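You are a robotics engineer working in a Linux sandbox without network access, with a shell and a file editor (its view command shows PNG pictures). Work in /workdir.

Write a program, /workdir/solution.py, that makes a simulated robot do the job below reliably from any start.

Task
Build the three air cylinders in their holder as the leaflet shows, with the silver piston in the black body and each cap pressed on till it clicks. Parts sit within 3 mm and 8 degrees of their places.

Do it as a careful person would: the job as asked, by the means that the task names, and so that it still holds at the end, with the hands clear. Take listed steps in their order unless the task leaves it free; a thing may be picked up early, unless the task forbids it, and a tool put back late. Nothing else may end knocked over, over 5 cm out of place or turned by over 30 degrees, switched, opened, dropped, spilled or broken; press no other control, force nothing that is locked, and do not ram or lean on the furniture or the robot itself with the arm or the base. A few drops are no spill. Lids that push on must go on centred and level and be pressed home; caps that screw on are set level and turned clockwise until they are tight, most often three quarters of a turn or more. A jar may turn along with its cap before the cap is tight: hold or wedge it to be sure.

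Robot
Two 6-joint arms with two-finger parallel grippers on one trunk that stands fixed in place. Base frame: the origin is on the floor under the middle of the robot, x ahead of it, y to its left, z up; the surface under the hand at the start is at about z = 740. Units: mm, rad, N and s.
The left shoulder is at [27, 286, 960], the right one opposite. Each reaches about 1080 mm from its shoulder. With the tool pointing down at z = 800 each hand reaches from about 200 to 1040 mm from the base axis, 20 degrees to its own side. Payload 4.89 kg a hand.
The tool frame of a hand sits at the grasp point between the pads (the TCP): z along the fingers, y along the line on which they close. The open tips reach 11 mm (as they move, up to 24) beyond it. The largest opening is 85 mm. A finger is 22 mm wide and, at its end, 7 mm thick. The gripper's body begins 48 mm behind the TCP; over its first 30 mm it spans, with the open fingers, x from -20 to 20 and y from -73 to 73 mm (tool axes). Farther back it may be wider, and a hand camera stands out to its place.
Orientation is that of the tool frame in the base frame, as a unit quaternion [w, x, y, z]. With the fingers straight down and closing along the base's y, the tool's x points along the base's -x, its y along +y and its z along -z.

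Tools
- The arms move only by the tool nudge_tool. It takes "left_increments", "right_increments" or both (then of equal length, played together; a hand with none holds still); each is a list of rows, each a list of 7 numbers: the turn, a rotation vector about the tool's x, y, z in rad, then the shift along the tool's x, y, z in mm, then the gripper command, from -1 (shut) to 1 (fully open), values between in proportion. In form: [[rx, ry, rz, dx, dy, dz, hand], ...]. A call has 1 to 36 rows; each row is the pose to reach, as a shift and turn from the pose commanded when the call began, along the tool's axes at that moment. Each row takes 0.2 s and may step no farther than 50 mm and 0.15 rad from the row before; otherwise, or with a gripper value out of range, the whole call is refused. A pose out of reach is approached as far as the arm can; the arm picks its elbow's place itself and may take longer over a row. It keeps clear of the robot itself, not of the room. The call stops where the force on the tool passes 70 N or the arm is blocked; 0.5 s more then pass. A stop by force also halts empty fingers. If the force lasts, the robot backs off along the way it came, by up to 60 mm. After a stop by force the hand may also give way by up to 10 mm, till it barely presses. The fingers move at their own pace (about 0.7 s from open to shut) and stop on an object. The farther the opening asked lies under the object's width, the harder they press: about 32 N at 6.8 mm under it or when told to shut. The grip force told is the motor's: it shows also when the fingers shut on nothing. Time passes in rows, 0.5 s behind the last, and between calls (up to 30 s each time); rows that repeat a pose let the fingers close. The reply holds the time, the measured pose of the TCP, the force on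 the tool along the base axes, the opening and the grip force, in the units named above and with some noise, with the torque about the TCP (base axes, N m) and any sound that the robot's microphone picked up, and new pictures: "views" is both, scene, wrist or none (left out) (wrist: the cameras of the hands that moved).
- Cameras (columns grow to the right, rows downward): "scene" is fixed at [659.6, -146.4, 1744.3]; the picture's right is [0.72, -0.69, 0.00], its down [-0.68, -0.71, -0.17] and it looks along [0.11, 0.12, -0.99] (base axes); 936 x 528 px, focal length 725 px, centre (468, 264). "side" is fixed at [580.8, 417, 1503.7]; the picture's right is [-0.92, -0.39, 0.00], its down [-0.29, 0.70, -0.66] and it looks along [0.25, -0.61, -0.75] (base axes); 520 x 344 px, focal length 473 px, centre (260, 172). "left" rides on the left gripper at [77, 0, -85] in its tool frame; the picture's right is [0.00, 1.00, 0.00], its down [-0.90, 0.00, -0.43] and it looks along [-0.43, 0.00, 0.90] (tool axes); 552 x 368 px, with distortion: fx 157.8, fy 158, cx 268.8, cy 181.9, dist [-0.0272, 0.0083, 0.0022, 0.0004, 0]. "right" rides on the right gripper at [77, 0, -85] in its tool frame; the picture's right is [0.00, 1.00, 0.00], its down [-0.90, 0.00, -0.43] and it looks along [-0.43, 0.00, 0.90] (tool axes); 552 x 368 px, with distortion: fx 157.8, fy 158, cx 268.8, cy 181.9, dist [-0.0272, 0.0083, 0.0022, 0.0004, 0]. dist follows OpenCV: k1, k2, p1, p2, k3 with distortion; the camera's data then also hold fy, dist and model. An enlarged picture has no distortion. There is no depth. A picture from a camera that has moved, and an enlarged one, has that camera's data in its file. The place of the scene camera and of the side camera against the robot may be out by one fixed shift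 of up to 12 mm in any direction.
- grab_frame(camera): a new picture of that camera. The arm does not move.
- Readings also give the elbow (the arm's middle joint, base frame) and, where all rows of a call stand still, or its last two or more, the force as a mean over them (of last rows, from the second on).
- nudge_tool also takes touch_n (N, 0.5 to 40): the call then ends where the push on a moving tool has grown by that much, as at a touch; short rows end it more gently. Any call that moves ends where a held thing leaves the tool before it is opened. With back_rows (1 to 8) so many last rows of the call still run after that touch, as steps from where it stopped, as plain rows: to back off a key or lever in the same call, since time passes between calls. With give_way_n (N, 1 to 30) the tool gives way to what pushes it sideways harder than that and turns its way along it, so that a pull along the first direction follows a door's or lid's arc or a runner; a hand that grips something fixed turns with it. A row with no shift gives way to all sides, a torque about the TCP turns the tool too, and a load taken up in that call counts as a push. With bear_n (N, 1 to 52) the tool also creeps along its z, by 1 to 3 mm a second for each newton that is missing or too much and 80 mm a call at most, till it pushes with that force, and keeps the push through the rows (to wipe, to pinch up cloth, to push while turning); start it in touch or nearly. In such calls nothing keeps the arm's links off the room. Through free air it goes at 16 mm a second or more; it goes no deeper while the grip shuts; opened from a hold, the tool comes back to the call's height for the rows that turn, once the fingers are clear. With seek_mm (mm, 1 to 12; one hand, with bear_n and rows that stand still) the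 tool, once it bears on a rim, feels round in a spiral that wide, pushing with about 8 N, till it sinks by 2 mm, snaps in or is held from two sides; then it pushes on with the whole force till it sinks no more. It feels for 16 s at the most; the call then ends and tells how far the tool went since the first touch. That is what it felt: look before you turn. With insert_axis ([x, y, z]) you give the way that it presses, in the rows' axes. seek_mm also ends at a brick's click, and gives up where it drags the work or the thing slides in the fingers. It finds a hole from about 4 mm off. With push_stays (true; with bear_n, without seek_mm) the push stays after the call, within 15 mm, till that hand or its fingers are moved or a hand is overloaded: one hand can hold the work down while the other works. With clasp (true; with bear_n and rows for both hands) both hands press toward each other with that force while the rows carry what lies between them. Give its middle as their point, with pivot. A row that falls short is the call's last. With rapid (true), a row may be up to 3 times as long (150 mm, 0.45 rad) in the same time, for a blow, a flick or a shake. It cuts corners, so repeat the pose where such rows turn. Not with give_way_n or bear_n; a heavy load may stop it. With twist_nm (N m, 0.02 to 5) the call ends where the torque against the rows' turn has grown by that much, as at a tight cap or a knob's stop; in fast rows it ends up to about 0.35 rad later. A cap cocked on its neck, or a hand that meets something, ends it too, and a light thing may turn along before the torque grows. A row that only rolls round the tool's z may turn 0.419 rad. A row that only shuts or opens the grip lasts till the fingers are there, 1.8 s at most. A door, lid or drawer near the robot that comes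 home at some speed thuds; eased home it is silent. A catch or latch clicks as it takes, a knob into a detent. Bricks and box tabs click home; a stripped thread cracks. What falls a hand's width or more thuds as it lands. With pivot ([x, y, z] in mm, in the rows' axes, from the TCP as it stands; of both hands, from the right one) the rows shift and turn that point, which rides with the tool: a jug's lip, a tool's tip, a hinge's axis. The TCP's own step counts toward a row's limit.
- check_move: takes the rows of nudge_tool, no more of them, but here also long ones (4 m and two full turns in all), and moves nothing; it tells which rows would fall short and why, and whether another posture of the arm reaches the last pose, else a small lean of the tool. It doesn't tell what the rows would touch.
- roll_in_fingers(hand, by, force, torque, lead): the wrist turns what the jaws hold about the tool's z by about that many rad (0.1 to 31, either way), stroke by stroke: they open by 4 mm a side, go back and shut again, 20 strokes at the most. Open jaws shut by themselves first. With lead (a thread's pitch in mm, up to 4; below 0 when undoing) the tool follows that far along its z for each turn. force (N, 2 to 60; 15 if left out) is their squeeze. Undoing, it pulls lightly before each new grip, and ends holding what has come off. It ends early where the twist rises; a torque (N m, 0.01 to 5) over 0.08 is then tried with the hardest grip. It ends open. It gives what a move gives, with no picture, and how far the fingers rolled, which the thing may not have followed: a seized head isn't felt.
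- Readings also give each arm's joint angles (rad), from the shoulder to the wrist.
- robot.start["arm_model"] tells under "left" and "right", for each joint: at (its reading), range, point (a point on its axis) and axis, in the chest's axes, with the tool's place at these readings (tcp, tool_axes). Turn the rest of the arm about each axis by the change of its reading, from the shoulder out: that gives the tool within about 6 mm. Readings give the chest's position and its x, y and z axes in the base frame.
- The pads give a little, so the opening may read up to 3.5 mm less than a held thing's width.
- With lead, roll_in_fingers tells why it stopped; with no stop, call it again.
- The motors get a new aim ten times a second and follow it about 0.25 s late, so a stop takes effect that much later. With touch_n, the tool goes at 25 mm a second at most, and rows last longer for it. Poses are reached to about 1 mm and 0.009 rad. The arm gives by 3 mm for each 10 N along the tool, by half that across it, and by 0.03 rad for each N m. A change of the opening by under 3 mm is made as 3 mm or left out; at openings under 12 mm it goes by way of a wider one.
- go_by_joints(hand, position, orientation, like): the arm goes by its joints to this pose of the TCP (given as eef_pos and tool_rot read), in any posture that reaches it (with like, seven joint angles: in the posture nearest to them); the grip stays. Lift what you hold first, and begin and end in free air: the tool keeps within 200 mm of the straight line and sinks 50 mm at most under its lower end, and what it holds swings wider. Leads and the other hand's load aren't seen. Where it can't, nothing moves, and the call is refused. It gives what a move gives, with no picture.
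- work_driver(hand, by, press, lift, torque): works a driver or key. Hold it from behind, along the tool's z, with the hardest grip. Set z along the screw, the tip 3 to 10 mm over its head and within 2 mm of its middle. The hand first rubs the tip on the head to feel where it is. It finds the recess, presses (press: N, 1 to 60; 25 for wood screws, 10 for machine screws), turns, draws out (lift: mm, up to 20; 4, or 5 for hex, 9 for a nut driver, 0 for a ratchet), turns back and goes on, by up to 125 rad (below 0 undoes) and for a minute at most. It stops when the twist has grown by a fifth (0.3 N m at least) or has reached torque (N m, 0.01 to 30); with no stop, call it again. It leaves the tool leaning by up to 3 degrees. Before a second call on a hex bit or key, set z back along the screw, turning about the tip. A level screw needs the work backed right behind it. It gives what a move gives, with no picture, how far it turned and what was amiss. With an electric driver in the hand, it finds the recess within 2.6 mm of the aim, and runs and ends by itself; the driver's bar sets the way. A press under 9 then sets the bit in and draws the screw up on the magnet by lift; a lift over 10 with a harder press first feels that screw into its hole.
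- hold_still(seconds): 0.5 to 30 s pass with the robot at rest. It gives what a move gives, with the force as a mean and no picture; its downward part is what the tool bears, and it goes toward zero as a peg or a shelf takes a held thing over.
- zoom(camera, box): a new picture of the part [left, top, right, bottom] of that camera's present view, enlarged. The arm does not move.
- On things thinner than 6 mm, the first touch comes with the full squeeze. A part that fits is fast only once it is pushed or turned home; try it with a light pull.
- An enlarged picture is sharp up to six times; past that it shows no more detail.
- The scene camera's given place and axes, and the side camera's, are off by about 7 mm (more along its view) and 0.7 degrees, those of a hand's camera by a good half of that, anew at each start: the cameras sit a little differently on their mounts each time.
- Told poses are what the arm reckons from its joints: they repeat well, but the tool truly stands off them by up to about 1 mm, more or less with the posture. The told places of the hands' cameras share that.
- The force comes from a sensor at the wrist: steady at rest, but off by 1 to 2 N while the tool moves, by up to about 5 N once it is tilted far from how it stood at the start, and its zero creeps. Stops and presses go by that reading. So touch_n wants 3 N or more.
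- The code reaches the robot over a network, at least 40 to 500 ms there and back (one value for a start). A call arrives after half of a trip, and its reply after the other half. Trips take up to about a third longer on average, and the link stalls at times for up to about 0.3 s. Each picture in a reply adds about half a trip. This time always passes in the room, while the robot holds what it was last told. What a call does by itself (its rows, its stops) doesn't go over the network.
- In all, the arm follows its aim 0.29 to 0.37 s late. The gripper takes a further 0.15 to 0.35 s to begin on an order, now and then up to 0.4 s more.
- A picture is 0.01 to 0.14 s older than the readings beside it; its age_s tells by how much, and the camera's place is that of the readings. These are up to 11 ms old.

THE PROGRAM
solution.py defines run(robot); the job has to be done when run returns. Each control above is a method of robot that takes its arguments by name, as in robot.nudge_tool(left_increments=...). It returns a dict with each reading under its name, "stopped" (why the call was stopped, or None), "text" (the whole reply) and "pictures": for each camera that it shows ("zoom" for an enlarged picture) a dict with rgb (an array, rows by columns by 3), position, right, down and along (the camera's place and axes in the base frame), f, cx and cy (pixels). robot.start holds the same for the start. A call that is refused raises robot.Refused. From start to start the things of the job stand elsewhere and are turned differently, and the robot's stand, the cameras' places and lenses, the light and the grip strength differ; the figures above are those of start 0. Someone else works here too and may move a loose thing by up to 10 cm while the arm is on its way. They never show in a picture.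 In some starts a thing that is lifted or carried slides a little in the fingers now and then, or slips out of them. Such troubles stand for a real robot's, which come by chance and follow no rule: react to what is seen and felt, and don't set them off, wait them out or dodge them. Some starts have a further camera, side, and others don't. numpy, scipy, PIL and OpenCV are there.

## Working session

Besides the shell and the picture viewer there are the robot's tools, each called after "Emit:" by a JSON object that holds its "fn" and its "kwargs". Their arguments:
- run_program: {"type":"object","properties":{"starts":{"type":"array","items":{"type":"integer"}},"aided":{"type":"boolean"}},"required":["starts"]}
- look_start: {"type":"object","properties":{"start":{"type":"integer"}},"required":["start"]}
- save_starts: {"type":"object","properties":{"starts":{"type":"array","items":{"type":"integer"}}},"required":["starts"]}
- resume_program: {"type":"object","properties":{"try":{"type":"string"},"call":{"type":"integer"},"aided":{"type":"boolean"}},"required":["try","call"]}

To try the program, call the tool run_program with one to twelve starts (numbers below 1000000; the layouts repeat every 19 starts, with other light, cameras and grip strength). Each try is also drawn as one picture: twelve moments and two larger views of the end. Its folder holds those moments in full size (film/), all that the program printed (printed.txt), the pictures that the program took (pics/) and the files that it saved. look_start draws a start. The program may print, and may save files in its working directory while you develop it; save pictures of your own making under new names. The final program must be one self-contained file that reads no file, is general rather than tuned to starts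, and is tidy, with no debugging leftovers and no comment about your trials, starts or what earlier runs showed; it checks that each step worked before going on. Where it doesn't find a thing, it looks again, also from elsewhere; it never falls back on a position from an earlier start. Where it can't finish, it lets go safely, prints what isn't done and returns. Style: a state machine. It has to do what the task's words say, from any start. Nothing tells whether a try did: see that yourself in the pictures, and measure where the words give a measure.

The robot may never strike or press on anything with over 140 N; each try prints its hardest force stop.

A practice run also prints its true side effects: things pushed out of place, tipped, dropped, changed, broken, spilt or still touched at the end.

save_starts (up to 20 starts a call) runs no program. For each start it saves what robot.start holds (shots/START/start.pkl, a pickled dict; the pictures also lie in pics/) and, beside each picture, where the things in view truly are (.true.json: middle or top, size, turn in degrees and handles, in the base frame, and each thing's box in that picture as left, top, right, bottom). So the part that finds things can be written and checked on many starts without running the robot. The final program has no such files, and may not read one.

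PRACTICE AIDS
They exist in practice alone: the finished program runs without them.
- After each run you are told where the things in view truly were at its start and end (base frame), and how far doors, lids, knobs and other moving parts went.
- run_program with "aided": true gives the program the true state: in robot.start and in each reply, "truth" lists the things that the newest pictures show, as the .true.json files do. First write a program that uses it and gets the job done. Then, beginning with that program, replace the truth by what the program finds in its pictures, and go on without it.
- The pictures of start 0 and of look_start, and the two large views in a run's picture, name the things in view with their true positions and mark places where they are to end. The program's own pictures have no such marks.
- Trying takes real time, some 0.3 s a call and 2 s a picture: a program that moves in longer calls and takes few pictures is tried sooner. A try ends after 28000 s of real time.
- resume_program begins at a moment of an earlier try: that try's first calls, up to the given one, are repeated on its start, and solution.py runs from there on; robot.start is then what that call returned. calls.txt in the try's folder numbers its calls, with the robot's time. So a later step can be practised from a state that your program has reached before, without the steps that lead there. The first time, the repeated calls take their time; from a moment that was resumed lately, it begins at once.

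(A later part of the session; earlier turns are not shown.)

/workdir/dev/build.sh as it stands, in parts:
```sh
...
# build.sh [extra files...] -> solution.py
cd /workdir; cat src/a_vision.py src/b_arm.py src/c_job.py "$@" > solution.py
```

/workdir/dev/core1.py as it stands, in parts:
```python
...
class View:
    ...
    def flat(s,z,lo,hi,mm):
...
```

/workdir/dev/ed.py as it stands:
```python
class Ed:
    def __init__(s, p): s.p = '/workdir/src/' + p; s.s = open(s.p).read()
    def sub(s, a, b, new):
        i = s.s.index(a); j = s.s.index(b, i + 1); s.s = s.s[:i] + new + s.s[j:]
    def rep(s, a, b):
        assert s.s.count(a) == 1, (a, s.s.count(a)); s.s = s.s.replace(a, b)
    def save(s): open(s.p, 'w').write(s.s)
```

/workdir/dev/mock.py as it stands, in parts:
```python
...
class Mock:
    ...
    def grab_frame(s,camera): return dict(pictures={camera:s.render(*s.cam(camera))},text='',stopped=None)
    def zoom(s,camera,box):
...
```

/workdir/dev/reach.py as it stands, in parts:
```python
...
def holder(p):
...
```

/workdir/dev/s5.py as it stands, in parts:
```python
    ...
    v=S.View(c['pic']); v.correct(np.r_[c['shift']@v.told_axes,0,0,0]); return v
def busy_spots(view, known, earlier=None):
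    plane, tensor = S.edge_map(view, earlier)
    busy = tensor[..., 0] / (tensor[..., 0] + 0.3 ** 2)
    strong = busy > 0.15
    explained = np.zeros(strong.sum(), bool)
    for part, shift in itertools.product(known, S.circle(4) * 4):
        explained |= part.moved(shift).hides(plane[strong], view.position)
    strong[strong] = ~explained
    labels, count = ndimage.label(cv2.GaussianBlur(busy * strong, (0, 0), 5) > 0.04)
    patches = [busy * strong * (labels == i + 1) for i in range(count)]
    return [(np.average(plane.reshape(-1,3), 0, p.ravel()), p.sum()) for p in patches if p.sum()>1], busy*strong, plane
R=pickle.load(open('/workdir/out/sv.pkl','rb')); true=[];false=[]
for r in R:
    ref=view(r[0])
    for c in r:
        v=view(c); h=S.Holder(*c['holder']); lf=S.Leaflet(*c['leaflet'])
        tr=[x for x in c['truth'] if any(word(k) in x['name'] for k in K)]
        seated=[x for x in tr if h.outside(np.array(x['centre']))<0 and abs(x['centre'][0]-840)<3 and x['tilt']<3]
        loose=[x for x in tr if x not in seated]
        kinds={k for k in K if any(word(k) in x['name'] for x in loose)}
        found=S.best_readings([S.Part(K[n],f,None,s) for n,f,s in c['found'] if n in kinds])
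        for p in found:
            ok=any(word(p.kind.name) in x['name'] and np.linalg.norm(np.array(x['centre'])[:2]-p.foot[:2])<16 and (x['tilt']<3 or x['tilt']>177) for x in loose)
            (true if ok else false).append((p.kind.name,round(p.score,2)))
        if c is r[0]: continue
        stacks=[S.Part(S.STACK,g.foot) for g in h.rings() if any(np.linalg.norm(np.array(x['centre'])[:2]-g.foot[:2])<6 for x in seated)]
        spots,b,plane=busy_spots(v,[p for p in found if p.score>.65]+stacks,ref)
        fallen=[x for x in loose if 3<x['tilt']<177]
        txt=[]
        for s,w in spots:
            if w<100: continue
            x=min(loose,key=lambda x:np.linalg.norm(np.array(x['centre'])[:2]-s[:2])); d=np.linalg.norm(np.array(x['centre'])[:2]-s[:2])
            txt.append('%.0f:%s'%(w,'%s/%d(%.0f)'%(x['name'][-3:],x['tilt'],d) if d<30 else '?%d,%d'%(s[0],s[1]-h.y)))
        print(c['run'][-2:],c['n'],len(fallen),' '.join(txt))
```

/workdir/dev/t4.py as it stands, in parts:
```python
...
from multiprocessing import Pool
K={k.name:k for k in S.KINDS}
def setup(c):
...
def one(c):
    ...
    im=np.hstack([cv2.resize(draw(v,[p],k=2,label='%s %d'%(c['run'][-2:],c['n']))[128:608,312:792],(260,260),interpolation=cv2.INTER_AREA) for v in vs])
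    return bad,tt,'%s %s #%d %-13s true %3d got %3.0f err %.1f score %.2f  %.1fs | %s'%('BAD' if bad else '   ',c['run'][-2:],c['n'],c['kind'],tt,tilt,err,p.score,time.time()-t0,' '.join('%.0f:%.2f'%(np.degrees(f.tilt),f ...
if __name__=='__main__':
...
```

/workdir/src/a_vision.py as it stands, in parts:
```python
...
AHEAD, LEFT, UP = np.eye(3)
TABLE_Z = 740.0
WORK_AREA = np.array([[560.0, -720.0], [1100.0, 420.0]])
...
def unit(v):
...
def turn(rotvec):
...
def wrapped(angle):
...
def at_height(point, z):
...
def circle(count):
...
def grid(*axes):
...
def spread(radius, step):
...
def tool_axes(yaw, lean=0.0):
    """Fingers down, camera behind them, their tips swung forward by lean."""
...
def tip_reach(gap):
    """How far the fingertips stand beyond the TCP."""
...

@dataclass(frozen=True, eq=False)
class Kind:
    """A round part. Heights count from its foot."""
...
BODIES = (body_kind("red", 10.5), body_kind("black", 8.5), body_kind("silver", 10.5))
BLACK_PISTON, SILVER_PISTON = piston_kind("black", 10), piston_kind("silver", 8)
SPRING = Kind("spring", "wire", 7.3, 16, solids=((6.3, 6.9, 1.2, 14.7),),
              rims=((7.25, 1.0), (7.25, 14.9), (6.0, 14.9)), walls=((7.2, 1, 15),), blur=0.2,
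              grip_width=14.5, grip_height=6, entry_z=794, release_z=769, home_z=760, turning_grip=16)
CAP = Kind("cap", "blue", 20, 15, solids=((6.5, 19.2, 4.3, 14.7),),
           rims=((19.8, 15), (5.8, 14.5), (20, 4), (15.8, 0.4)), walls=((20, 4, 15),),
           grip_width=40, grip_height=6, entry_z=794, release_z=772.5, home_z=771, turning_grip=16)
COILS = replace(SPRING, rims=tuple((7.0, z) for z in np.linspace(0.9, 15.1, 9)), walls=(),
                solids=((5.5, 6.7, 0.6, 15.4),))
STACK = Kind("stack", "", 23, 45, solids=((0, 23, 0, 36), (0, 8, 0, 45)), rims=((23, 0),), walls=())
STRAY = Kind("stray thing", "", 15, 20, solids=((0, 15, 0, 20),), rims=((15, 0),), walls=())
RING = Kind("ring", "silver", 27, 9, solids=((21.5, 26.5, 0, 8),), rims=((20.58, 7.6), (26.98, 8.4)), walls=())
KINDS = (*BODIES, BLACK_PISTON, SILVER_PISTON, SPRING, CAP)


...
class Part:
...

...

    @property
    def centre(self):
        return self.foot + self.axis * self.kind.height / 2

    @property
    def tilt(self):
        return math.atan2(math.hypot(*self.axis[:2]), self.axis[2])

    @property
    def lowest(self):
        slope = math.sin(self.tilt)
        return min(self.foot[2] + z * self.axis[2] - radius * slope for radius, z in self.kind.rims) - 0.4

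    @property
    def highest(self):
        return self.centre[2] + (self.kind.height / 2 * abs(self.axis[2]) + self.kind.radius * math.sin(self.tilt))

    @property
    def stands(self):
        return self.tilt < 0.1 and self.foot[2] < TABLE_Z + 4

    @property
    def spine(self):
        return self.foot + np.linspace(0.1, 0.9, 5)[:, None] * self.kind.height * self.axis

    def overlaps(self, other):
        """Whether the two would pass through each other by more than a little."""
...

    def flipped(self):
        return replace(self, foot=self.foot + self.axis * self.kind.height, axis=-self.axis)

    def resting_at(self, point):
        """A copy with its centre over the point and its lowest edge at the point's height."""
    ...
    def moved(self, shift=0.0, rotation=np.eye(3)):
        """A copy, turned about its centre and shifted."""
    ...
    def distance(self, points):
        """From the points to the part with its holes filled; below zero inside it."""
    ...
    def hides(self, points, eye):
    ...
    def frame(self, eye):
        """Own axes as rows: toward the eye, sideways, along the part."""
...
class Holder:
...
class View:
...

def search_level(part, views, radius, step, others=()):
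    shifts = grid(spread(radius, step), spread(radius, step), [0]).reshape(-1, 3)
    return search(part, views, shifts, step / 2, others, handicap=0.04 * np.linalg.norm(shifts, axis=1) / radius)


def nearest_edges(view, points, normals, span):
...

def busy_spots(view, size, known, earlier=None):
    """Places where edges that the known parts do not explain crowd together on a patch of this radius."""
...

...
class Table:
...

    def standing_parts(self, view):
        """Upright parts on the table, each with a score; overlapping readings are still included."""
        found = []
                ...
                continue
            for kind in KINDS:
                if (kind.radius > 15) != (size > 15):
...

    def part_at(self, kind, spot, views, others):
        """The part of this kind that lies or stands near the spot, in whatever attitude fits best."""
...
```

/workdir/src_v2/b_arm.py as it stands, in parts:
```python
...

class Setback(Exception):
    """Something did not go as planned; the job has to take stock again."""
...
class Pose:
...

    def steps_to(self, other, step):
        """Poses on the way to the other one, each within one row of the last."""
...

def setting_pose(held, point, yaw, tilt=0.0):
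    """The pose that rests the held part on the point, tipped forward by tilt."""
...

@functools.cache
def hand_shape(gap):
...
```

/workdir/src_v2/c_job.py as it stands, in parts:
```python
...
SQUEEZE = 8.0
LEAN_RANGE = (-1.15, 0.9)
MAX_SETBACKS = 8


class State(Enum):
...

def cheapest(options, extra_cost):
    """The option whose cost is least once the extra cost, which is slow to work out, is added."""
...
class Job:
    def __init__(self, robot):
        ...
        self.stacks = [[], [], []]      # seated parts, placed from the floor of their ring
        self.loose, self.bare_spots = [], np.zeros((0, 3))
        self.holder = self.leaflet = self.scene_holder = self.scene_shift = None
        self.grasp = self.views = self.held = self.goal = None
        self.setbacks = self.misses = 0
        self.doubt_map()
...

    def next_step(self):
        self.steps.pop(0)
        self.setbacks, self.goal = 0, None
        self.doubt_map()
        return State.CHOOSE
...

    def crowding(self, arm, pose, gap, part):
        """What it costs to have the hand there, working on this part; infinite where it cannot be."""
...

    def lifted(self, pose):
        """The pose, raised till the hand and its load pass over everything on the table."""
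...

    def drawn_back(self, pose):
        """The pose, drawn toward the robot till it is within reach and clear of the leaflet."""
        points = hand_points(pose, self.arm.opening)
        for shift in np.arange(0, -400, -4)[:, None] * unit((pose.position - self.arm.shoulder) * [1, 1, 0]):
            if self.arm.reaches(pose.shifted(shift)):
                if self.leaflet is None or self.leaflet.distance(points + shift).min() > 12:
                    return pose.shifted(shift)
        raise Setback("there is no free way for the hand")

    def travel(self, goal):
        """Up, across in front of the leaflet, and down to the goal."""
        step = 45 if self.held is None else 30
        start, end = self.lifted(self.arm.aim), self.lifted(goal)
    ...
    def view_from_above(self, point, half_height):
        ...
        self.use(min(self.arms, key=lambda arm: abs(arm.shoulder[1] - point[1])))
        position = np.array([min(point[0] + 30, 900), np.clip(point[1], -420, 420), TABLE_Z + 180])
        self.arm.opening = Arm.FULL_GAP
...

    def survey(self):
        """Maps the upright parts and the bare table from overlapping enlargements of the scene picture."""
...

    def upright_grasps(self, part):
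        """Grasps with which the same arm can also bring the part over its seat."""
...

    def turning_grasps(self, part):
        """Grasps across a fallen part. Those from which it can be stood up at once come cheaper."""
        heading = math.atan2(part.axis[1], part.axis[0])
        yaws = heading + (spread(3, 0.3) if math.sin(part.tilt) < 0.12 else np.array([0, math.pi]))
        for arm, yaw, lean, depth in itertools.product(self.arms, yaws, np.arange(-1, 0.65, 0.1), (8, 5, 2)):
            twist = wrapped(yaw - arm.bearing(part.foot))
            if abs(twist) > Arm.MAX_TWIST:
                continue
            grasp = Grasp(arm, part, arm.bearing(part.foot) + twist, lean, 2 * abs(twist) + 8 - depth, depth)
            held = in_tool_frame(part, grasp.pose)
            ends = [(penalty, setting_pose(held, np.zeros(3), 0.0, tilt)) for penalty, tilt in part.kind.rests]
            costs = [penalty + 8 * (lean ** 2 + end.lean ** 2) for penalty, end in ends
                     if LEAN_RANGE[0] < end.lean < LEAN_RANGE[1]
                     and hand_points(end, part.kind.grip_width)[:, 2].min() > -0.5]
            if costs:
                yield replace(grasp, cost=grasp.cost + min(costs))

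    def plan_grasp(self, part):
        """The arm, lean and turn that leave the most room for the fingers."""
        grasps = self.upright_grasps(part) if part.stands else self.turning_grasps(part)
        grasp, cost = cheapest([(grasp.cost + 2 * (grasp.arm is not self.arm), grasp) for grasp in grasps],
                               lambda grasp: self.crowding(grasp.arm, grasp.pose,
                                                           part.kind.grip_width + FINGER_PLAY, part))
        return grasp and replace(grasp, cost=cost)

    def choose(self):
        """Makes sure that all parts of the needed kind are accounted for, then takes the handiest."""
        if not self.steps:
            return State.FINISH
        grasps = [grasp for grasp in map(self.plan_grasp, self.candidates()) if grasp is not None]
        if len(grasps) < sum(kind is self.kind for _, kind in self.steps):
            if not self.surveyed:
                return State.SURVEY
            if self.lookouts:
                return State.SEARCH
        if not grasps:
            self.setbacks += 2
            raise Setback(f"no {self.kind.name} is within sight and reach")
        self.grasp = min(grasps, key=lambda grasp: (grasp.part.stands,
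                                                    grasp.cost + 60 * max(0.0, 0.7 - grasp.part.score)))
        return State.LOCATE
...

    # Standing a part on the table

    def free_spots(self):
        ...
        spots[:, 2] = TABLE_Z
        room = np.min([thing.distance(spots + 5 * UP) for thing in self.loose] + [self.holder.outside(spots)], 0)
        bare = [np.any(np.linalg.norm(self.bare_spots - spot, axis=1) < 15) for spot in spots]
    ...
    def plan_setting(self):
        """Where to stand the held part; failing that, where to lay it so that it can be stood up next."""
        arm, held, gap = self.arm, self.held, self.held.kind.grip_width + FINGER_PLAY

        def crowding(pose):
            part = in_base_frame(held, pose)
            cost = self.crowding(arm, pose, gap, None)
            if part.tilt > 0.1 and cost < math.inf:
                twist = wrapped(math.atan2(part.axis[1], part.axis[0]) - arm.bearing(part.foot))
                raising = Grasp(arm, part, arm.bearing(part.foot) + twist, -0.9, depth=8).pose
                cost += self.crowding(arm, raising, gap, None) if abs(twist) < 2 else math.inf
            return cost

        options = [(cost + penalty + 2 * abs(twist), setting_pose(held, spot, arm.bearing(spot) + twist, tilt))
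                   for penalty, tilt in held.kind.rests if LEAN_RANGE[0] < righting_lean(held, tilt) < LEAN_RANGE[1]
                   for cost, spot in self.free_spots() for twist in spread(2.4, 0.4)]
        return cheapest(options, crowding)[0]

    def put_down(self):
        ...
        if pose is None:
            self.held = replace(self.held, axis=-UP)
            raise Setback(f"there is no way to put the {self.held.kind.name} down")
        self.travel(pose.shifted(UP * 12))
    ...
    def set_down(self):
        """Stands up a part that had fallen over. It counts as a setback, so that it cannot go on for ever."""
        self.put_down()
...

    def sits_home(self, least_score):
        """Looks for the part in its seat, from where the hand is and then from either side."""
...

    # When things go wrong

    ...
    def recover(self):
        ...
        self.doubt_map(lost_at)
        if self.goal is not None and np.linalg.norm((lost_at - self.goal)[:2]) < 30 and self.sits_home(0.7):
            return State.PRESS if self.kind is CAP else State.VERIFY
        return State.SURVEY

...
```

View /workdir/out/fits.png

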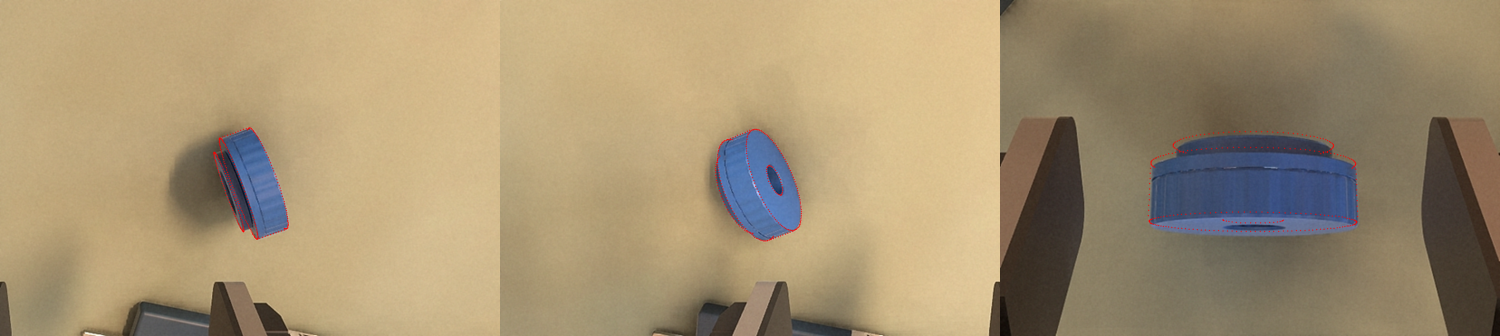

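```bash
cd /workdir; python - <<'E'
import sys; sys.path.insert(0,'dev')
from ed import Ed
e=Ed('a_vision.py')
e.sub('COILS = replace(SPRING','RING = Kind','''COILS = replace(SPRING, rims=tuple((7.0, z) for z in np.linspace(0.9, 15.1, 9)), walls=(),
                solids=((5.5, 6.7, 0.6, 15.4),))
STACK = Kind("filled ring", "", 28, 45, solids=((0, 28, 0, 36), (0, 8, 0, 45)), rims=((28, 0),), walls=())
STRAY = Kind("unknown thing", "", 15, 20, solids=((0, 15, 0, 20),), rims=((15, 0),), walls=(),
             grip_width=30, grip_height=10)
''')
e.rep('''KINDS = (*BODIES, BLACK_PISTON, SILVER_PISTON, SPRING, CAP)
''','')
e.rep('''    def flipped(self):
''','''    def width_along(self, direction):
        return self.kind.height if abs(self.axis @ direction) > 0.7 else self.kind.grip_width

    def flipped(self):
''')
e.rep('''def search_level(part, views, radius, step, others=()):
    shifts = grid(spread(radius, step), spread(radius, step), [0]).reshape(-1, 3)
    return search(part, views, shifts, step / 2, others, handicap=0.04 * np.linalg.norm(shifts, axis=1) / radius)
''','''def search_level(part, views, radius, step, others=()):
    shifts = grid(spread(radius, step), spread(radius, step), [0]).reshape(-1, 3)
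    blur = 0.3 if part.kind is COILS else step / 2
    return search(part, views, shifts, blur, others, handicap=0.04 * np.linalg.norm(shifts, axis=1) / radius)
''')
e.sub('def busy_spots(','@dataclass\nclass Table','''def busy_spots(view, known, earlier=None):
    """The middles of the patches of edges that the known parts do not explain."""
    plane, tensor = edge_map(view, earlier)
    busy = tensor[..., 0] / (tensor[..., 0] + 0.3 ** 2)
    unexplained = busy > 0.15
    for part, shift in itertools.product(known, circle(4) * 4):
        unexplained[unexplained] = ~part.moved(shift).hides(plane[unexplained], view.position)
    busy *= unexplained
    labels, count = ndimage.label(cv2.GaussianBlur(busy, (0, 0), 4) > 0.25)
    patches = (labels == label for label in range(1, count + 1))
    return [np.average(plane[patch], 0, busy[patch]) for patch in patches if busy[patch].sum() > 200]


def attitudes(kind):
    """Directions of a part's axis; closest together where it lies flat."""
    rings = (0, 1), (0.35, 7), (0.75, 12), (1.2, 16), (kind.lying_tilt, 32), (2.1, 14), (2.65, 8), (math.pi, 1)
    return np.vstack([circle(count) * math.sin(tilt) + UP * math.cos(tilt) for tilt, count in rings])


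def settle(part, views, others):
    """From a rough pose to the fitted one, free in place and tilt."""
    across = part.frame(views[0].position)[:2]
    for step, swing in ((1.5, 0.13), (0.7, 0.05)):
        shifts = grid(spread(2 * step, step), spread(2 * step, step), spread(3 * step, 1.5 * step)).reshape(-1, 3)
        part = max((search(part.moved(0, turn(tilt @ across)), views, shifts, step / 2, others,
                           handicap=0.1 * np.linalg.norm(tilt) + 0.004 * abs(shifts[:, 2]))
                    for tilt in grid(spread(swing, swing), spread(swing, swing)).reshape(-1, 2)),
                   key=lambda guess: guess.score)
    return refine(part, views, np.vstack([shift_freedoms(2, 2), np.c_[0 * across, 0.05 * across]]), others)


def evidence(part, views, others, chance):
    """Grows with the length of outline that a reading explains better than chance would."""
    return (part.score - chance) * math.sqrt(sum(len(part.outline(view, 1, others)[0]) for view in views))


def fit_solid(kind, places, views, others, painted):
    """A body, piston or cap that rests near one of the places, in whatever attitude fits best."""
    def merit(fit):
        return evidence(fit, views, others, 0.25) * (1.15 if fit.stands else 1)

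    guesses = [search_level(Part(kind, place, axis).resting_at(place), views, 18, 2, others)
               for axis, place in itertools.product(attitudes(kind), places)]
    guesses.sort(key=lambda guess: -evidence(guess, views, others, 0.1))
    best = max((painted(settle(guess, views, others)) for guess in guesses[:6]), key=merit)
    return max(best, painted(settle(best.flipped(), views, others)), key=merit)


def fit_spring(places, views, others, painted):
    """A spring that stands or lies near one of the places. Lying, it shows as stripes across its axis."""
    fits = []
    for place in places:
        standing = search_level(Part(SPRING, place), views, 18, 2, others)
        lying = max((search_level(Part(COILS, place, axis).resting_at(place), views, 18, 2, others)
                     for axis in circle(32)[:16]), key=lambda guess: guess.score)
        lying = max((search_level(lying.moved(0, turn(UP * swing)), views, 2, 0.5, others)
                     for swing in spread(0.15, 0.05)), key=lambda guess: guess.score)
        for guess in search_level(standing, views, 2, 0.5, others), replace(lying, kind=SPRING):
            fits.append(painted(refine(guess, views, shift_freedoms(2, 0.5), others)))
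    return max(fits, key=lambda fit: fit.score + 0.1 * fit.tilt)


def best_readings(parts):
    """Of readings that overlap, the one that explains the most."""
    kept = []
    for part in sorted(parts, key=lambda p: -p.score * math.sqrt(p.kind.radius) * (p.score > 0.4) - p.score):
        if not any(part.overlaps(other) for other in kept):
            kept.append(part)
    return kept


''')
e.rep('def standing_parts(self, view):\n        """Upright parts on the table,','def standing_parts(self, view, kinds):\n        """Upright parts of these kinds on the table,')
e.rep('for kind in KINDS:','for kind in kinds:')
e.s=e.s[:e.s.index('    def part_at(self')]+'''    def strays(self, view, known, earlier=None):
        """Things on the table that are none of the known ones."""
        return [Part(STRAY, at_height(spot, TABLE_Z)) for spot in busy_spots(view, known, earlier)
                if self.colour(view, spot, 60) is not None]

    def part_at(self, kind, spot, views, others, beneath=()):
        """The best reading of a part of this kind near the spot: on the table, the holder or a thing beneath."""
        grounds = [(view, self.colour(view, spot, 60)) for view in views]
        grounds = [(view, ground) for view, ground in grounds if ground is not None]
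        if not grounds:
            return Part(kind, spot)

        def painted(fit):
            return replace(fit, score=fit.score * max(paint_share(fit, *pair) for pair in grounds))

        floors = [TABLE_Z, *(thing.highest for thing in beneath)]
        if self.holder.outside(spot) < kind.radius + 10:
            floors += [Holder.FLOOR_Z, Holder.RIM_Z]
        places = [at_height(spot, z) for z in floors]
        if kind is SPRING:
            best = fit_spring(places, views, others, painted)
        else:
            best = fit_solid(kind, places, views, others, painted)
        if best.tilt < 0.2 and best.lowest < TABLE_Z + 3:
            best = search_level(Part(kind, at_height(best.centre, TABLE_Z)), views, 2, 0.5, others)
            return painted(refine(best, views, shift_freedoms(2, 1), others))
        return best
'''
e.save()

e=Ed('b_arm.py')
e.rep('''    def steps_to(self, other, step):''','''    def resembles(self, other):
        return np.linalg.norm(self.position - other.position) + 50 * np.linalg.norm(self.axes - other.axes) < 20

    def steps_to(self, other, step):''')
e.sub('def setting_pose(','@functools.cache','''def resting_leans(held):
    """The leans at which the held part can be put down, each with a cost: upright, lying, or just as it is."""
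    if held.width_along(LEFT) != held.kind.grip_width:
        return [(45.0, 0.0)]
    options = [(40.0 * abs(way), righting_lean(held, way * held.kind.lying_tilt)) for way in (0, 1, -1)]
    return [(cost, lean) for cost, lean in options if LEAN_RANGE[0] < lean < LEAN_RANGE[1]] + [(200.0, 0.0)]


def setting_pose(held, point, yaw, lean=None):
    """The pose that rests the held part on the point; upright unless a lean is given."""
    pose = Pose(np.zeros(3), yaw, righting_lean(held) if lean is None else lean)
    part = in_base_frame(held, pose)
    return pose.shifted(point - (part.foot if lean is None else at_height(part.centre, part.lowest)))


''')
e.rep('''class Setback(Exception):''','''LEAN_RANGE = (-1.15, 0.9)


class Setback(Exception):''')
e.save()

e=Ed('c_job.py')
e.rep('LEAN_RANGE = (-1.15, 0.9)\nMAX_SETBACKS = 8','WRIST_RANGE = 390.0     # to either side of the holder; farther out the forearm may meet a wall\nMAX_SETBACKS = 12')
e.sub('    @property\n    def pose(self):','def cheapest','''    @property
    def width(self):
        return self.part.width_along(tool_axes(self.yaw)[:, 1])

    @property
    def is_lengthwise(self):
        return self.width != self.part.kind.grip_width

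    @property
    def pose(self):
        part, kind, axes, tip = self.part, self.part.kind, tool_axes(self.yaw, self.lean), tip_reach(self.width)
        if self.depth is None:
            height = kind.grip_height + 6 * math.cos(self.lean) + 11 * math.sin(self.lean)
            return Pose(part.foot + UP * height - axes[:, 2] * (tip - 6), self.yaw, self.lean)
        hold = part.centre if self.is_lengthwise else part.foot + part.axis * kind.turning_grip
        corner = at_height(hold, max(hold[2] - self.depth, part.lowest + 1.5, TABLE_Z + 1.5))
        return Pose(corner - axes @ [11 * np.clip(self.lean / 0.3, -1, 1), 0, tip], self.yaw, self.lean)

    def held(self, hand):
        """The part in the tool frame, once the fingers have centred and squared it."""
        part = in_tool_frame(self.part, hand)
        axis = unit(part.axis * ([0, 1, 0] if self.is_lengthwise else [1, 0, 1]))
        return Part(part.kind, part.centre * [1, 0, 1] - axis * part.kind.height / 2, axis)


''')
e.rep('''        self.loose, self.bare_spots = [], np.zeros((0, 3))
        self.holder = self.leaflet = self.scene_holder = self.scene_shift = None
        self.grasp = self.views = self.held = self.goal = None
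''','''        self.loose, self.strays, self.bare_spots = [], [], np.zeros((0, 3))
        self.holder = self.leaflet = self.scene_holder = self.scene_shift = self.first_overview = None
        self.grasp = self.views = self.held = self.goal = None
        self.tried_poses = []
''')
e.rep('''    def next_step(self):
        self.steps.pop(0)
        self.setbacks, self.goal = 0, None
''','''    @property
    def loose_kinds(self):
        return list(dict.fromkeys(kind for _, kind in self.steps + self.undone))

    def next_step(self):
        self.steps.pop(0)
        self.setbacks, self.goal, self.tried_poses = 0, None, []
''')
e.sub('    def crowding(self','    def lifted(self','''    def fixtures(self):
        return [*self.holder.rings(), *self.seated()]

    def overhang(self, pose):
        """How far the wrist stands to the left of its range; below zero, to the right."""
        aside = (pose.position - Arm.HAND_LENGTH * pose.axes[:, 2])[1] - self.holder.y
        return aside - np.clip(aside, -WRIST_RANGE, WRIST_RANGE)

    def crowding(self, arm, pose, gap, part):
        """What it costs to have the hand there, working on this part; infinite where it cannot be."""
        if not (arm.reaches(pose) and arm.reaches(pose.shifted(UP * (TRAVEL_Z - TABLE_Z)))):
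            return math.inf
        points = hand_points(pose, gap)
        if abs(points[:, 1] - self.holder.y).max() > max(400, abs(pose.position[1] - self.holder.y) + 130):
            return math.inf
        low = points[points[:, 2] < max(TRAVEL_Z, points[:, 2].min() + 10)]
        things = [self.holder, *self.seated(), *(thing for thing in self.loose + self.strays if thing is not part)]
        room = min(self.leaflet.distance(points).min() - 6, low[:, 2].min() - TABLE_Z + 4,
                   *(thing.distance(low).min() for thing in things))
        return 1.5 * max(0.0, 5 - room) + 10 * max(0.0, 1 - room) + 2 * abs(self.overhang(pose))

''')
e.sub('    def drawn_back(self','    def travel(self','''    def drawn_back(self, pose):
        """The pose, drawn in till it is within range and reach and clear of the leaflet."""
        if self.holder is None:
            return pose
        pose = pose.shifted(-LEFT * self.overhang(pose))
        points = hand_points(pose, self.arm.opening)
        for shift in np.arange(0, -400, -4)[:, None] * unit((pose.position - self.arm.shoulder) * [1, 1, 0]):
            if self.arm.reaches(pose.shifted(shift)) and self.leaflet.distance(points + shift).min() > 12:
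                return pose.shifted(shift)
        raise Setback("there is no free way for the hand")

''')
e.rep("np.clip(point[1], -420, 420), TABLE_Z + 180])","point[1], TABLE_Z + 180])")
e.sub('    def survey(self','    def upright_grasps','''    def explained(self):
        """What needs no closer look: the filled rings and the parts that have been seen well."""
        filled = [Part(STACK, ring.foot) for ring, stack in zip(self.holder.rings(), self.stacks) if stack]
        return filled + [part for part in self.loose if part.score > 0.65]

    def survey(self):
        """Maps the upright parts from overlapping enlargements of the scene picture, and what else is new."""
        self.park()
        overview = self.scene_view(self.robot.grab_frame(camera="scene")["pictures"]["scene"])
        self.first_overview = self.first_overview or overview
        table = Table(table_hue(overview, self.holder), self.holder, self.leaflet)
        spots = grid(np.arange(*WORK_AREA[:, 0], 15), np.arange(*WORK_AREA[:, 1], 15), [TABLE_Z])[:, :, 0]
        bare = overview.shows(spots, [self.leaflet]) & has_hue(overview.colours(spots), table.hue)
        self.bare_spots = spots[ndimage.binary_erosion(bare, np.ones((5, 5)))]
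        pixels, size = overview.project(spots[bare]), np.array(overview.rgb.shape[1::-1])
        tile, overlap = size // 3, 55 * overview.pixels_per_mm(self.holder.centre)
        counts = np.ceil((size - overlap) / (tile - overlap)).astype(int)
        found = []
        for corner in grid(*(np.linspace(0, end, n) for end, n in zip(size - tile, counts))).reshape(-1, 2):
            inside = (pixels > corner + overlap / 2) & (pixels < corner + tile - overlap / 2)
            if inside.all(1).sum() >= 12:
                reply = self.robot.zoom(camera="scene", box=[int(v) for v in (*corner, *(corner + tile))])
                found += table.standing_parts(self.scene_view(reply["pictures"]["zoom"]), self.loose_kinds)
        self.loose, self.surveyed = best_readings(found), True
        self.strays = table.strays(overview, self.explained(), self.first_overview)
        return State.CHOOSE

    def update_map(self, views):
        """Replaces the upright parts in the middle of these hand views by what the views show."""
        found = [part for view in views for part in self.arm.table.standing_parts(view, self.loose_kinds)]
        fallen = [part for part in self.loose if not part.stands]
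        unseen = [part for part in self.loose if part.stands
                  and not any(view.shows(part.centre + circle(12) * 30).mean() > 0.8 for view in views)
                  and not any(new.overlaps(part) for new in found)]
        self.loose = best_readings(fallen + unseen + found)
        self.strays = [stray for stray in self.strays
                       if not any(new.score > 0.8 and new.distance(stray.centre) < 2 for new in found)]

    def forget(self, part):
        """Takes whatever was mapped in the part's place off the map."""
        self.loose = [other for other in self.loose if not other.overlaps(part)]
        self.strays = [stray for stray in self.strays if part.distance(stray.centre) > 10]

    def part_at(self, spot, views):
        """The best reading of a loose part of the needed kind near the spot."""
        beneath = [other for other in self.loose if other.kind is not self.kind and other.score > 0.45
                   and other.distance(at_height(spot, other.centre[2])) < 0]
        part = self.arm.table.part_at(self.kind, spot, views, self.fixtures(), beneath)
        on_holder = self.holder.outside(part.centre) < 0
        if any(part.overlaps(old) for old in self.seated()) or part.score < (0.62 if on_holder else 0.5):
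            part.score = 0.0
        return part

    def search(self):
        """Looks at the next patch of the table with a hand camera, also for parts that have fallen over."""
        view = self.view_from_above(self.lookouts.pop(0), 95)
        self.update_map([view])
        found = [self.part_at(stray.centre, [view]) for stray in self.arm.table.strays(view, self.explained())
                 if self.holder.outside(stray.foot) > 0]
        self.loose = best_readings(self.loose + [part for part in found if part.score])
        return State.CHOOSE

    # Picking

    def unrefuted(self, parts):
        return [part for part in parts if all(np.linalg.norm(part.centre - spot) > 10 for spot in self.refuted)]

    def candidates(self):
        return self.unrefuted(part for part in self.loose if part.kind is self.kind and part.score > 0.45)

''')
e.sub('    def turning_grasps','    # Standing a part on the table','''    def turning_grasps(self, part):
        """Grasps across or along a fallen part. Those from which it can be stood up at once come cheaper."""
        yaws = math.atan2(part.axis[1], part.axis[0]) + np.array([0, 1, 0.5, -0.5]) * math.pi
        if math.sin(part.tilt) < 0.12:
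            yaws = spread(3, 0.3)
        ends = (part, part.flipped()) if part.kind is SPRING else (part,)
        for arm, end, yaw, lean, depth in itertools.product(self.arms, ends, yaws, np.arange(-10, 7) / 10, (8, 5, 2)):
            twist = wrapped(yaw - arm.bearing(part.foot))
            if abs(twist) > Arm.MAX_TWIST:
                continue
            grasp = Grasp(arm, end, arm.bearing(part.foot) + twist, lean, depth=depth)
            held = grasp.held(grasp.pose)
            costs = [cost + 8 * last_lean ** 2 for cost, last_lean in resting_leans(held)
                     if hand_points(setting_pose(held, np.zeros(3), 0.0, last_lean), grasp.width)[:, 2].min() > -0.5]
            if costs:
                yield replace(grasp, cost=min(costs) + 8 * lean ** 2 + 2 * abs(twist) + 8 - depth)

    def plan_grasp(self, part, cost_of_other_arm=2.0):
        """The arm, lean and turn that leave the most room for the fingers and have not been tried in vain."""
        def trouble(grasp):
            pose = grasp.pose
            return (self.crowding(grasp.arm, pose, grasp.width + FINGER_PLAY, part)
                    + 30 * sum(pose.resembles(tried) for tried in self.tried_poses))

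        grasps = self.upright_grasps(part) if part.stands else self.turning_grasps(part)
        grasp, cost = cheapest([(grasp.cost + (0 if grasp.arm is self.arm else cost_of_other_arm), grasp)
                                for grasp in grasps], trouble)
        return grasp and replace(grasp, cost=cost)

    def plan_clearing(self, part):
        """Grasps on the upright neighbours that may hem the part in."""
        neighbours = [other for other in self.loose if other is not part and other.stands and other.score > 0.7
                      and other.distance(part.spine).min() < part.kind.grip_width / 2 + 18]
        grasps = filter(None, (self.plan_grasp(other, math.inf) for other in neighbours))
        return [replace(grasp, cost=grasp.cost + 50) for grasp in grasps]

    def choose(self):
        """Makes sure that all parts of the needed kind are accounted for, then takes the handiest."""
        if not self.steps:
            return State.FINISH
        grasps = list(filter(None, map(self.plan_grasp, self.candidates())))
        if len(grasps) < sum(kind is self.kind for _, kind in self.steps):
            if not self.surveyed:
                return State.SURVEY
            strays = sorted(self.unrefuted(self.strays), key=lambda stray: -self.holder.outside(stray.foot))
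            self.grasp = next(filter(None, map(self.plan_grasp, strays)), None)
            if self.grasp is not None:
                return State.LOCATE
            if self.lookouts:
                return State.SEARCH
        if not grasps:
            self.setbacks += 4
            raise Setback(f"no {self.kind.name} is within sight and reach")
        self.grasp = min(grasps, key=lambda grasp: (grasp.part.stands,
                                                    grasp.cost + 60 * max(0.0, 0.7 - grasp.part.score)))
        return State.LOCATE

    def locate(self):
        """Looks at the chosen part and its neighbours from either side, and plans the grasp anew."""
        arm, expected = self.grasp.arm, self.grasp.part
        self.use(arm)
        arm.opening = self.kind.grip_width + FINGER_PLAY
        middle = expected.centre.copy()
        middle[1] = self.holder.y + np.clip(middle[1] - self.holder.y, 50 - WRIST_RANGE, WRIST_RANGE - 50)
        yaw, lean = arm.bearing(middle), np.interp(middle[0], [880, 1050], [0, 0.5])
        poses = [Pose(middle + turn(UP * yaw) @ [10, aside, 85], yaw, lean) for aside in (50, -50)]
        poses.sort(key=lambda pose: np.linalg.norm(pose.position - arm.position))
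        self.views = [self.look_from(pose, expected.centre, 60) for pose in poses]
        self.update_map(self.views)
        near = [part for part in self.candidates() if expected.distance(part.centre) < 15]
        if expected.kind is STRAY or not expected.stands:
            near = []
        part = self.part_at(max(near, key=lambda part: part.score, default=expected).centre, self.views)
        rivals = [other for other in self.loose if other.overlaps(part) and other.kind is not part.kind]
        if part.score <= max([0.0] + [other.score - 0.1 for other in rivals]):
            self.refuted.append(expected.centre)
            return State.CHOOSE
        if expected.distance(part.centre) > 5:
            self.refuted.append(expected.centre)
        self.forget(part)
        self.loose.append(part)
        self.grasp = self.plan_grasp(part, 15)
        if self.grasp is None:
            raise Setback(f"the {self.kind.name} is out of reach")
        self.grasp = min([self.grasp, *self.plan_clearing(part)], key=lambda grasp: grasp.cost)
        return State.PICK if self.grasp.arm is arm else State.LOCATE

    def last_look(self):
        """The part once more, from just above it."""
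        arm, planned, others = self.arm, self.grasp.part, self.fixtures()
        fingertips = hand_points(self.grasp.pose, arm.opening)[:, 2].min()
        self.travel(self.grasp.pose.shifted(UP * (planned.highest + 10 - fingertips)))
        view = arm.look(planned.centre, 30)
        part = refine(search_level(planned, [view], 2.5, 0.5, others), [view], shift_freedoms(1, 0.5), others)
        if part.score < 0.55 * planned.score:
            raise Setback(f"the {planned.kind.name} is no longer where it was")
        return refine(part, [*self.views, view], shift_freedoms(3, 0.5), others)

    def pick(self):
        """Lowers the open fingers gently round the part and closes them."""
        arm, planned = self.arm, self.grasp.part
        arm.opening = self.grasp.width + FINGER_PLAY
        grasp = replace(self.grasp, part=self.last_look())
        pose = grasp.pose
        self.tried_poses.append(pose)
        if arm.move(pose.raised_to(arm.aim.position[2]), pose, step=5, touch_n=4):
            if arm.position[2] > pose.position[2] + 2:
                raise Setback(f"the fingers met something on their way to the {planned.kind.name}")
        arm.set_fingers(grasp.width - SQUEEZE)
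        self.held, self.misses, arm.heard_click = grasp.held(arm), 0, False
        self.forget(planned)
        self.check_grip()
        return State.ALIGN if planned.stands and planned.kind is self.kind else State.SET_DOWN

    def is_holding(self):
        return self.held is not None and -3.8 < self.arm.gap - self.held.width_along(LEFT) < 2.5

    def check_grip(self):
        if not self.is_holding():
            raise Setback(f"the {self.held.kind.name} is not in the fingers")

    def let_go(self):
        self.arm.set_fingers(self.held.width_along(LEFT) + FINGER_PLAY)
        self.held = None
        self.arm.move(self.lifted(self.arm.aim).shifted(UP * 12), step=15)

''')
e.rep("room = np.min([thing.distance(spots + 5 * UP) for thing in self.loose] + [self.holder.outside(spots)], 0)","room = np.min([thing.distance(spots + 5 * UP) for thing in (self.holder, *self.loose, *self.strays)], 0)")
e.rep("arm, held, gap = self.arm, self.held, self.held.kind.grip_width + FINGER_PLAY","arm, held = self.arm, self.held")
e.rep("cost = self.crowding(arm, pose, gap, None)","cost = self.crowding(arm, pose, held.width_along(LEFT) + FINGER_PLAY, None)")
e.rep('''                raising = Grasp(arm, part, arm.bearing(part.foot) + twist, -0.9, depth=8).pose
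                cost += self.crowding(arm, raising, gap, None) if abs(twist) < 2 else math.inf
''','''                raising = Grasp(arm, part, arm.bearing(part.foot) + twist, -0.9, depth=8)
                cost += min(100, self.crowding(arm, raising.pose, raising.width + FINGER_PLAY, None))
                cost += 100 * (abs(twist) > 2)
''')
e.sub("        options = [(cost + penalty + 2 * abs(twist)","        return cheapest(options, crowding)",'''        options = [(cost + penalty + 2 * abs(twist), setting_pose(held, spot, arm.bearing(spot) + twist, lean))
                   for (penalty, lean), (cost, spot), twist
                   in itertools.product(resting_leans(held), self.free_spots(), spread(2.4, 0.4))]
''')
e.rep("            self.held = replace(self.held, axis=-UP)\n","")
e.rep('"""Stands up a part that had fallen over. It counts as a setback, so that it cannot go on for ever."""','"""Stands up or clears away a part. It counts as a setback, so that it cannot go on for ever."""')
e.sub("    def sits_home(self","    # When things go wrong",'''    def stack_with_new_part(self):
        """Looks for the part in its seat, from where the hand is and then from either side; None if it is not."""
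        arm, kind = self.arm, self.kind
        for twist in (None, 0.7, -0.7):
            if twist is not None:
                self.travel(self.drawn_back(Pose(self.goal + UP * 842, arm.bearing(self.goal) + twist)))
            view = arm.look(self.goal + UP * 775, 35)
            new = Part(kind, self.goal + UP * kind.home_z)
            ring, parts = self.measure_seat(view, [new])
            new = self.measure_seated(new.moved(UP * (ring.foot[2] - Holder.FLOOR_Z - self.goal[2])), view,
                                      [ring, *parts])
            if new.score > (0.85 if kind is SPRING else 0.65) and np.linalg.norm((new.foot - ring.foot)[:2]) < 3:
                return [part.moved(-ring.foot) for part in (*parts, new)]
        return None

    def verify(self):
        """Checks that the part is home, and notes where the parts stand within their play."""
        stack = self.stack_with_new_part()
        if stack is None:
            self.goal = None
            raise Setback(f"the {self.kind.name} is not seen in its place")
        self.stacks[self.seat] = stack
        return State.SKIP if self.kind is CAP and not self.arm.heard_click else self.next_step()

''')
e.rep('''        if self.goal is not None and np.linalg.norm((lost_at - self.goal)[:2]) < 30 and self.sits_home(0.7):
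            return State.PRESS if self.kind is CAP else State.VERIFY
        return State.SURVEY''','''        if self.goal is not None and np.linalg.norm((lost_at - self.goal)[:2]) < 30 and self.stack_with_new_part():
            return State.PRESS if self.kind is CAP else State.VERIFY
        self.goal = None
        return State.SURVEY''')
e.save()
E
sh dev/build.sh; python -c "import solution"; python -m pyflakes solution.py 2>&1 | head; awk 'length>120' solution.py | wc -l
sed -i "s/K={k.name:k for k in S.KINDS}/K={k.name:k for _,k in S.STEPS}/" dev/*.py; sed -i "s/ | %s'%('BAD'/'%('BAD'/; s/,' '.join('%.0f:%.2f'%(np.degrees(f.tilt),f.score) for f in T.fits))/)/" dev/t4.py; cd dev; time python t4.py c7 | cut -c1-100
```

```text
python3.13: No module named pyflakes
0
    30 #88 black body    true 180 got 180 err 1.3 score 0.90  4.5s
    30 #100 black body    true  90 got  91 err 1.1 score 0.83  3.2s
    30 #229 black piston  true  99 got  99 err 1.0 score 0.78  2.9s
    30 #257 black piston  true  99 got  98 err 1.0 score 0.77  2.5s
    30 #499 spring        true  90 got  90 err 1.0 score 0.68  0.6s
    30 #541 spring        true  90 got  90 err 2.2 score 0.63  0.6s
    30 #569 spring        true  90 got  90 err 0.7 score 0.76  0.6s
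    30 #623 spring        true  90 got  90 err 2.1 score 0.66  0.6s
    30 #768 cap           true 180 got 179 err 1.5 score 0.90  3.6s
    30 #780 cap           true  90 got  90 err 0.4 score 0.83  4.1s
    31 #207 black piston  true  99 got 100 err 1.7 score 0.77  3.1s
    31 #270 silver piston true  69 got  69 err 1.5 score 0.70  5.4s
    31 #396 black piston  true  99 got  99 err 1.1 score 0.73  2.5s
    31 #408 black piston  true  99 got 100 err 1.7 score 0.78  2.4s
BAD 31 #637 spring        true   0 got   0 err 17.4 score 0.78  0.4s
    31 #783 cap           true  11 got  12 err 1.0 score 0.95  9.3s
    33 #180 black piston  true  99 got  99 err 1.4 score 0.76  2.3s
    33 #445 cap           true 180 got 179 err 1.3 score 0.89  9.7s
    33 #457 cap           true  90 got  90 err 1.5 score 0.83  5.8s
BAD 33 #621 cap           true  90 got  91 err 3.3 score 0.58  4.9s
    34 #69 red body      true  33 got  32 err 0.2 score 0.89  7.9s
    34 #198 silver piston true  95 got  96 err 0.7 score 0.73  2.4s
    34 #211 silver piston true  95 got  96 err 1.4 score 0.68  3.5s
    34 #269 black piston  true  99 got  99 err 0.5 score 0.74  3.2s
    34 #296 black piston  true  99 got  99 err 1.1 score 0.75  3.8s
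    34 #319 black piston  true  99 got  99 err 1.0 score 0.76  3.4s
    34 #519 cap           true 180 got 179 err 0.9 score 0.90  4.9s
    34 #531 cap           true  90 got  91 err 0.3 score 0.84  5.0s
    35 #142 silver body   true 180 got 180 err 1.0 score 0.86  4.3s
    35 #155 silver body   true  90 got  91 err 0.6 score 0.88  3.6s
    35 #160 silver body   true  90 got  91 err 0.7 score 0.90  3.7s
    35 #189 silver body   true  90 got  91 err 0.8 score 0.85  3.9s
    35 #439 silver piston true  95 got  95 err 1.1 score 0.76  2.1s
red body [0.94, 0.94, 0.95, 0.95, 0.95]
black body [0.83, 0.88, 0.88, 0.9, 0.91]
silver body [0.84, 0.86, 0.87, 0.88, 0.88]
black piston [0.93, 0.93, 0.94, 0.94, 0.94]
silver piston [0.8, 0.84, 0.9, 0.9, 0.9]
spring [0.78, 0.96, 0.97, 0.97, 0.98]
cap [0.93, 0.94, 0.95, 0.95, 0.95]
real	3m33.323s
user	6m34.766s
sys	0m0.999s
```

```bash
cd /workdir/dev; python t4.py c7 "('body' in c['kind'] and 80<c['truth']['tilt']<100) or c['n'] in (621,637)" | cut -c1-100 | head -8
```

```text
    30 #100 black body    true  90 got  91 err 1.1 score 0.83  3.5s
BAD 31 #637 spring        true   0 got   0 err 17.4 score 0.78  0.4s
BAD 33 #621 cap           true  90 got  91 err 3.3 score 0.58  3.5s
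    35 #155 silver body   true  90 got  91 err 0.6 score 0.88  3.9s
    35 #160 silver body   true  90 got  91 err 0.7 score 0.90  3.8s
    35 #189 silver body   true  90 got  91 err 0.8 score 0.85  3.9s
red body []
black body []
```

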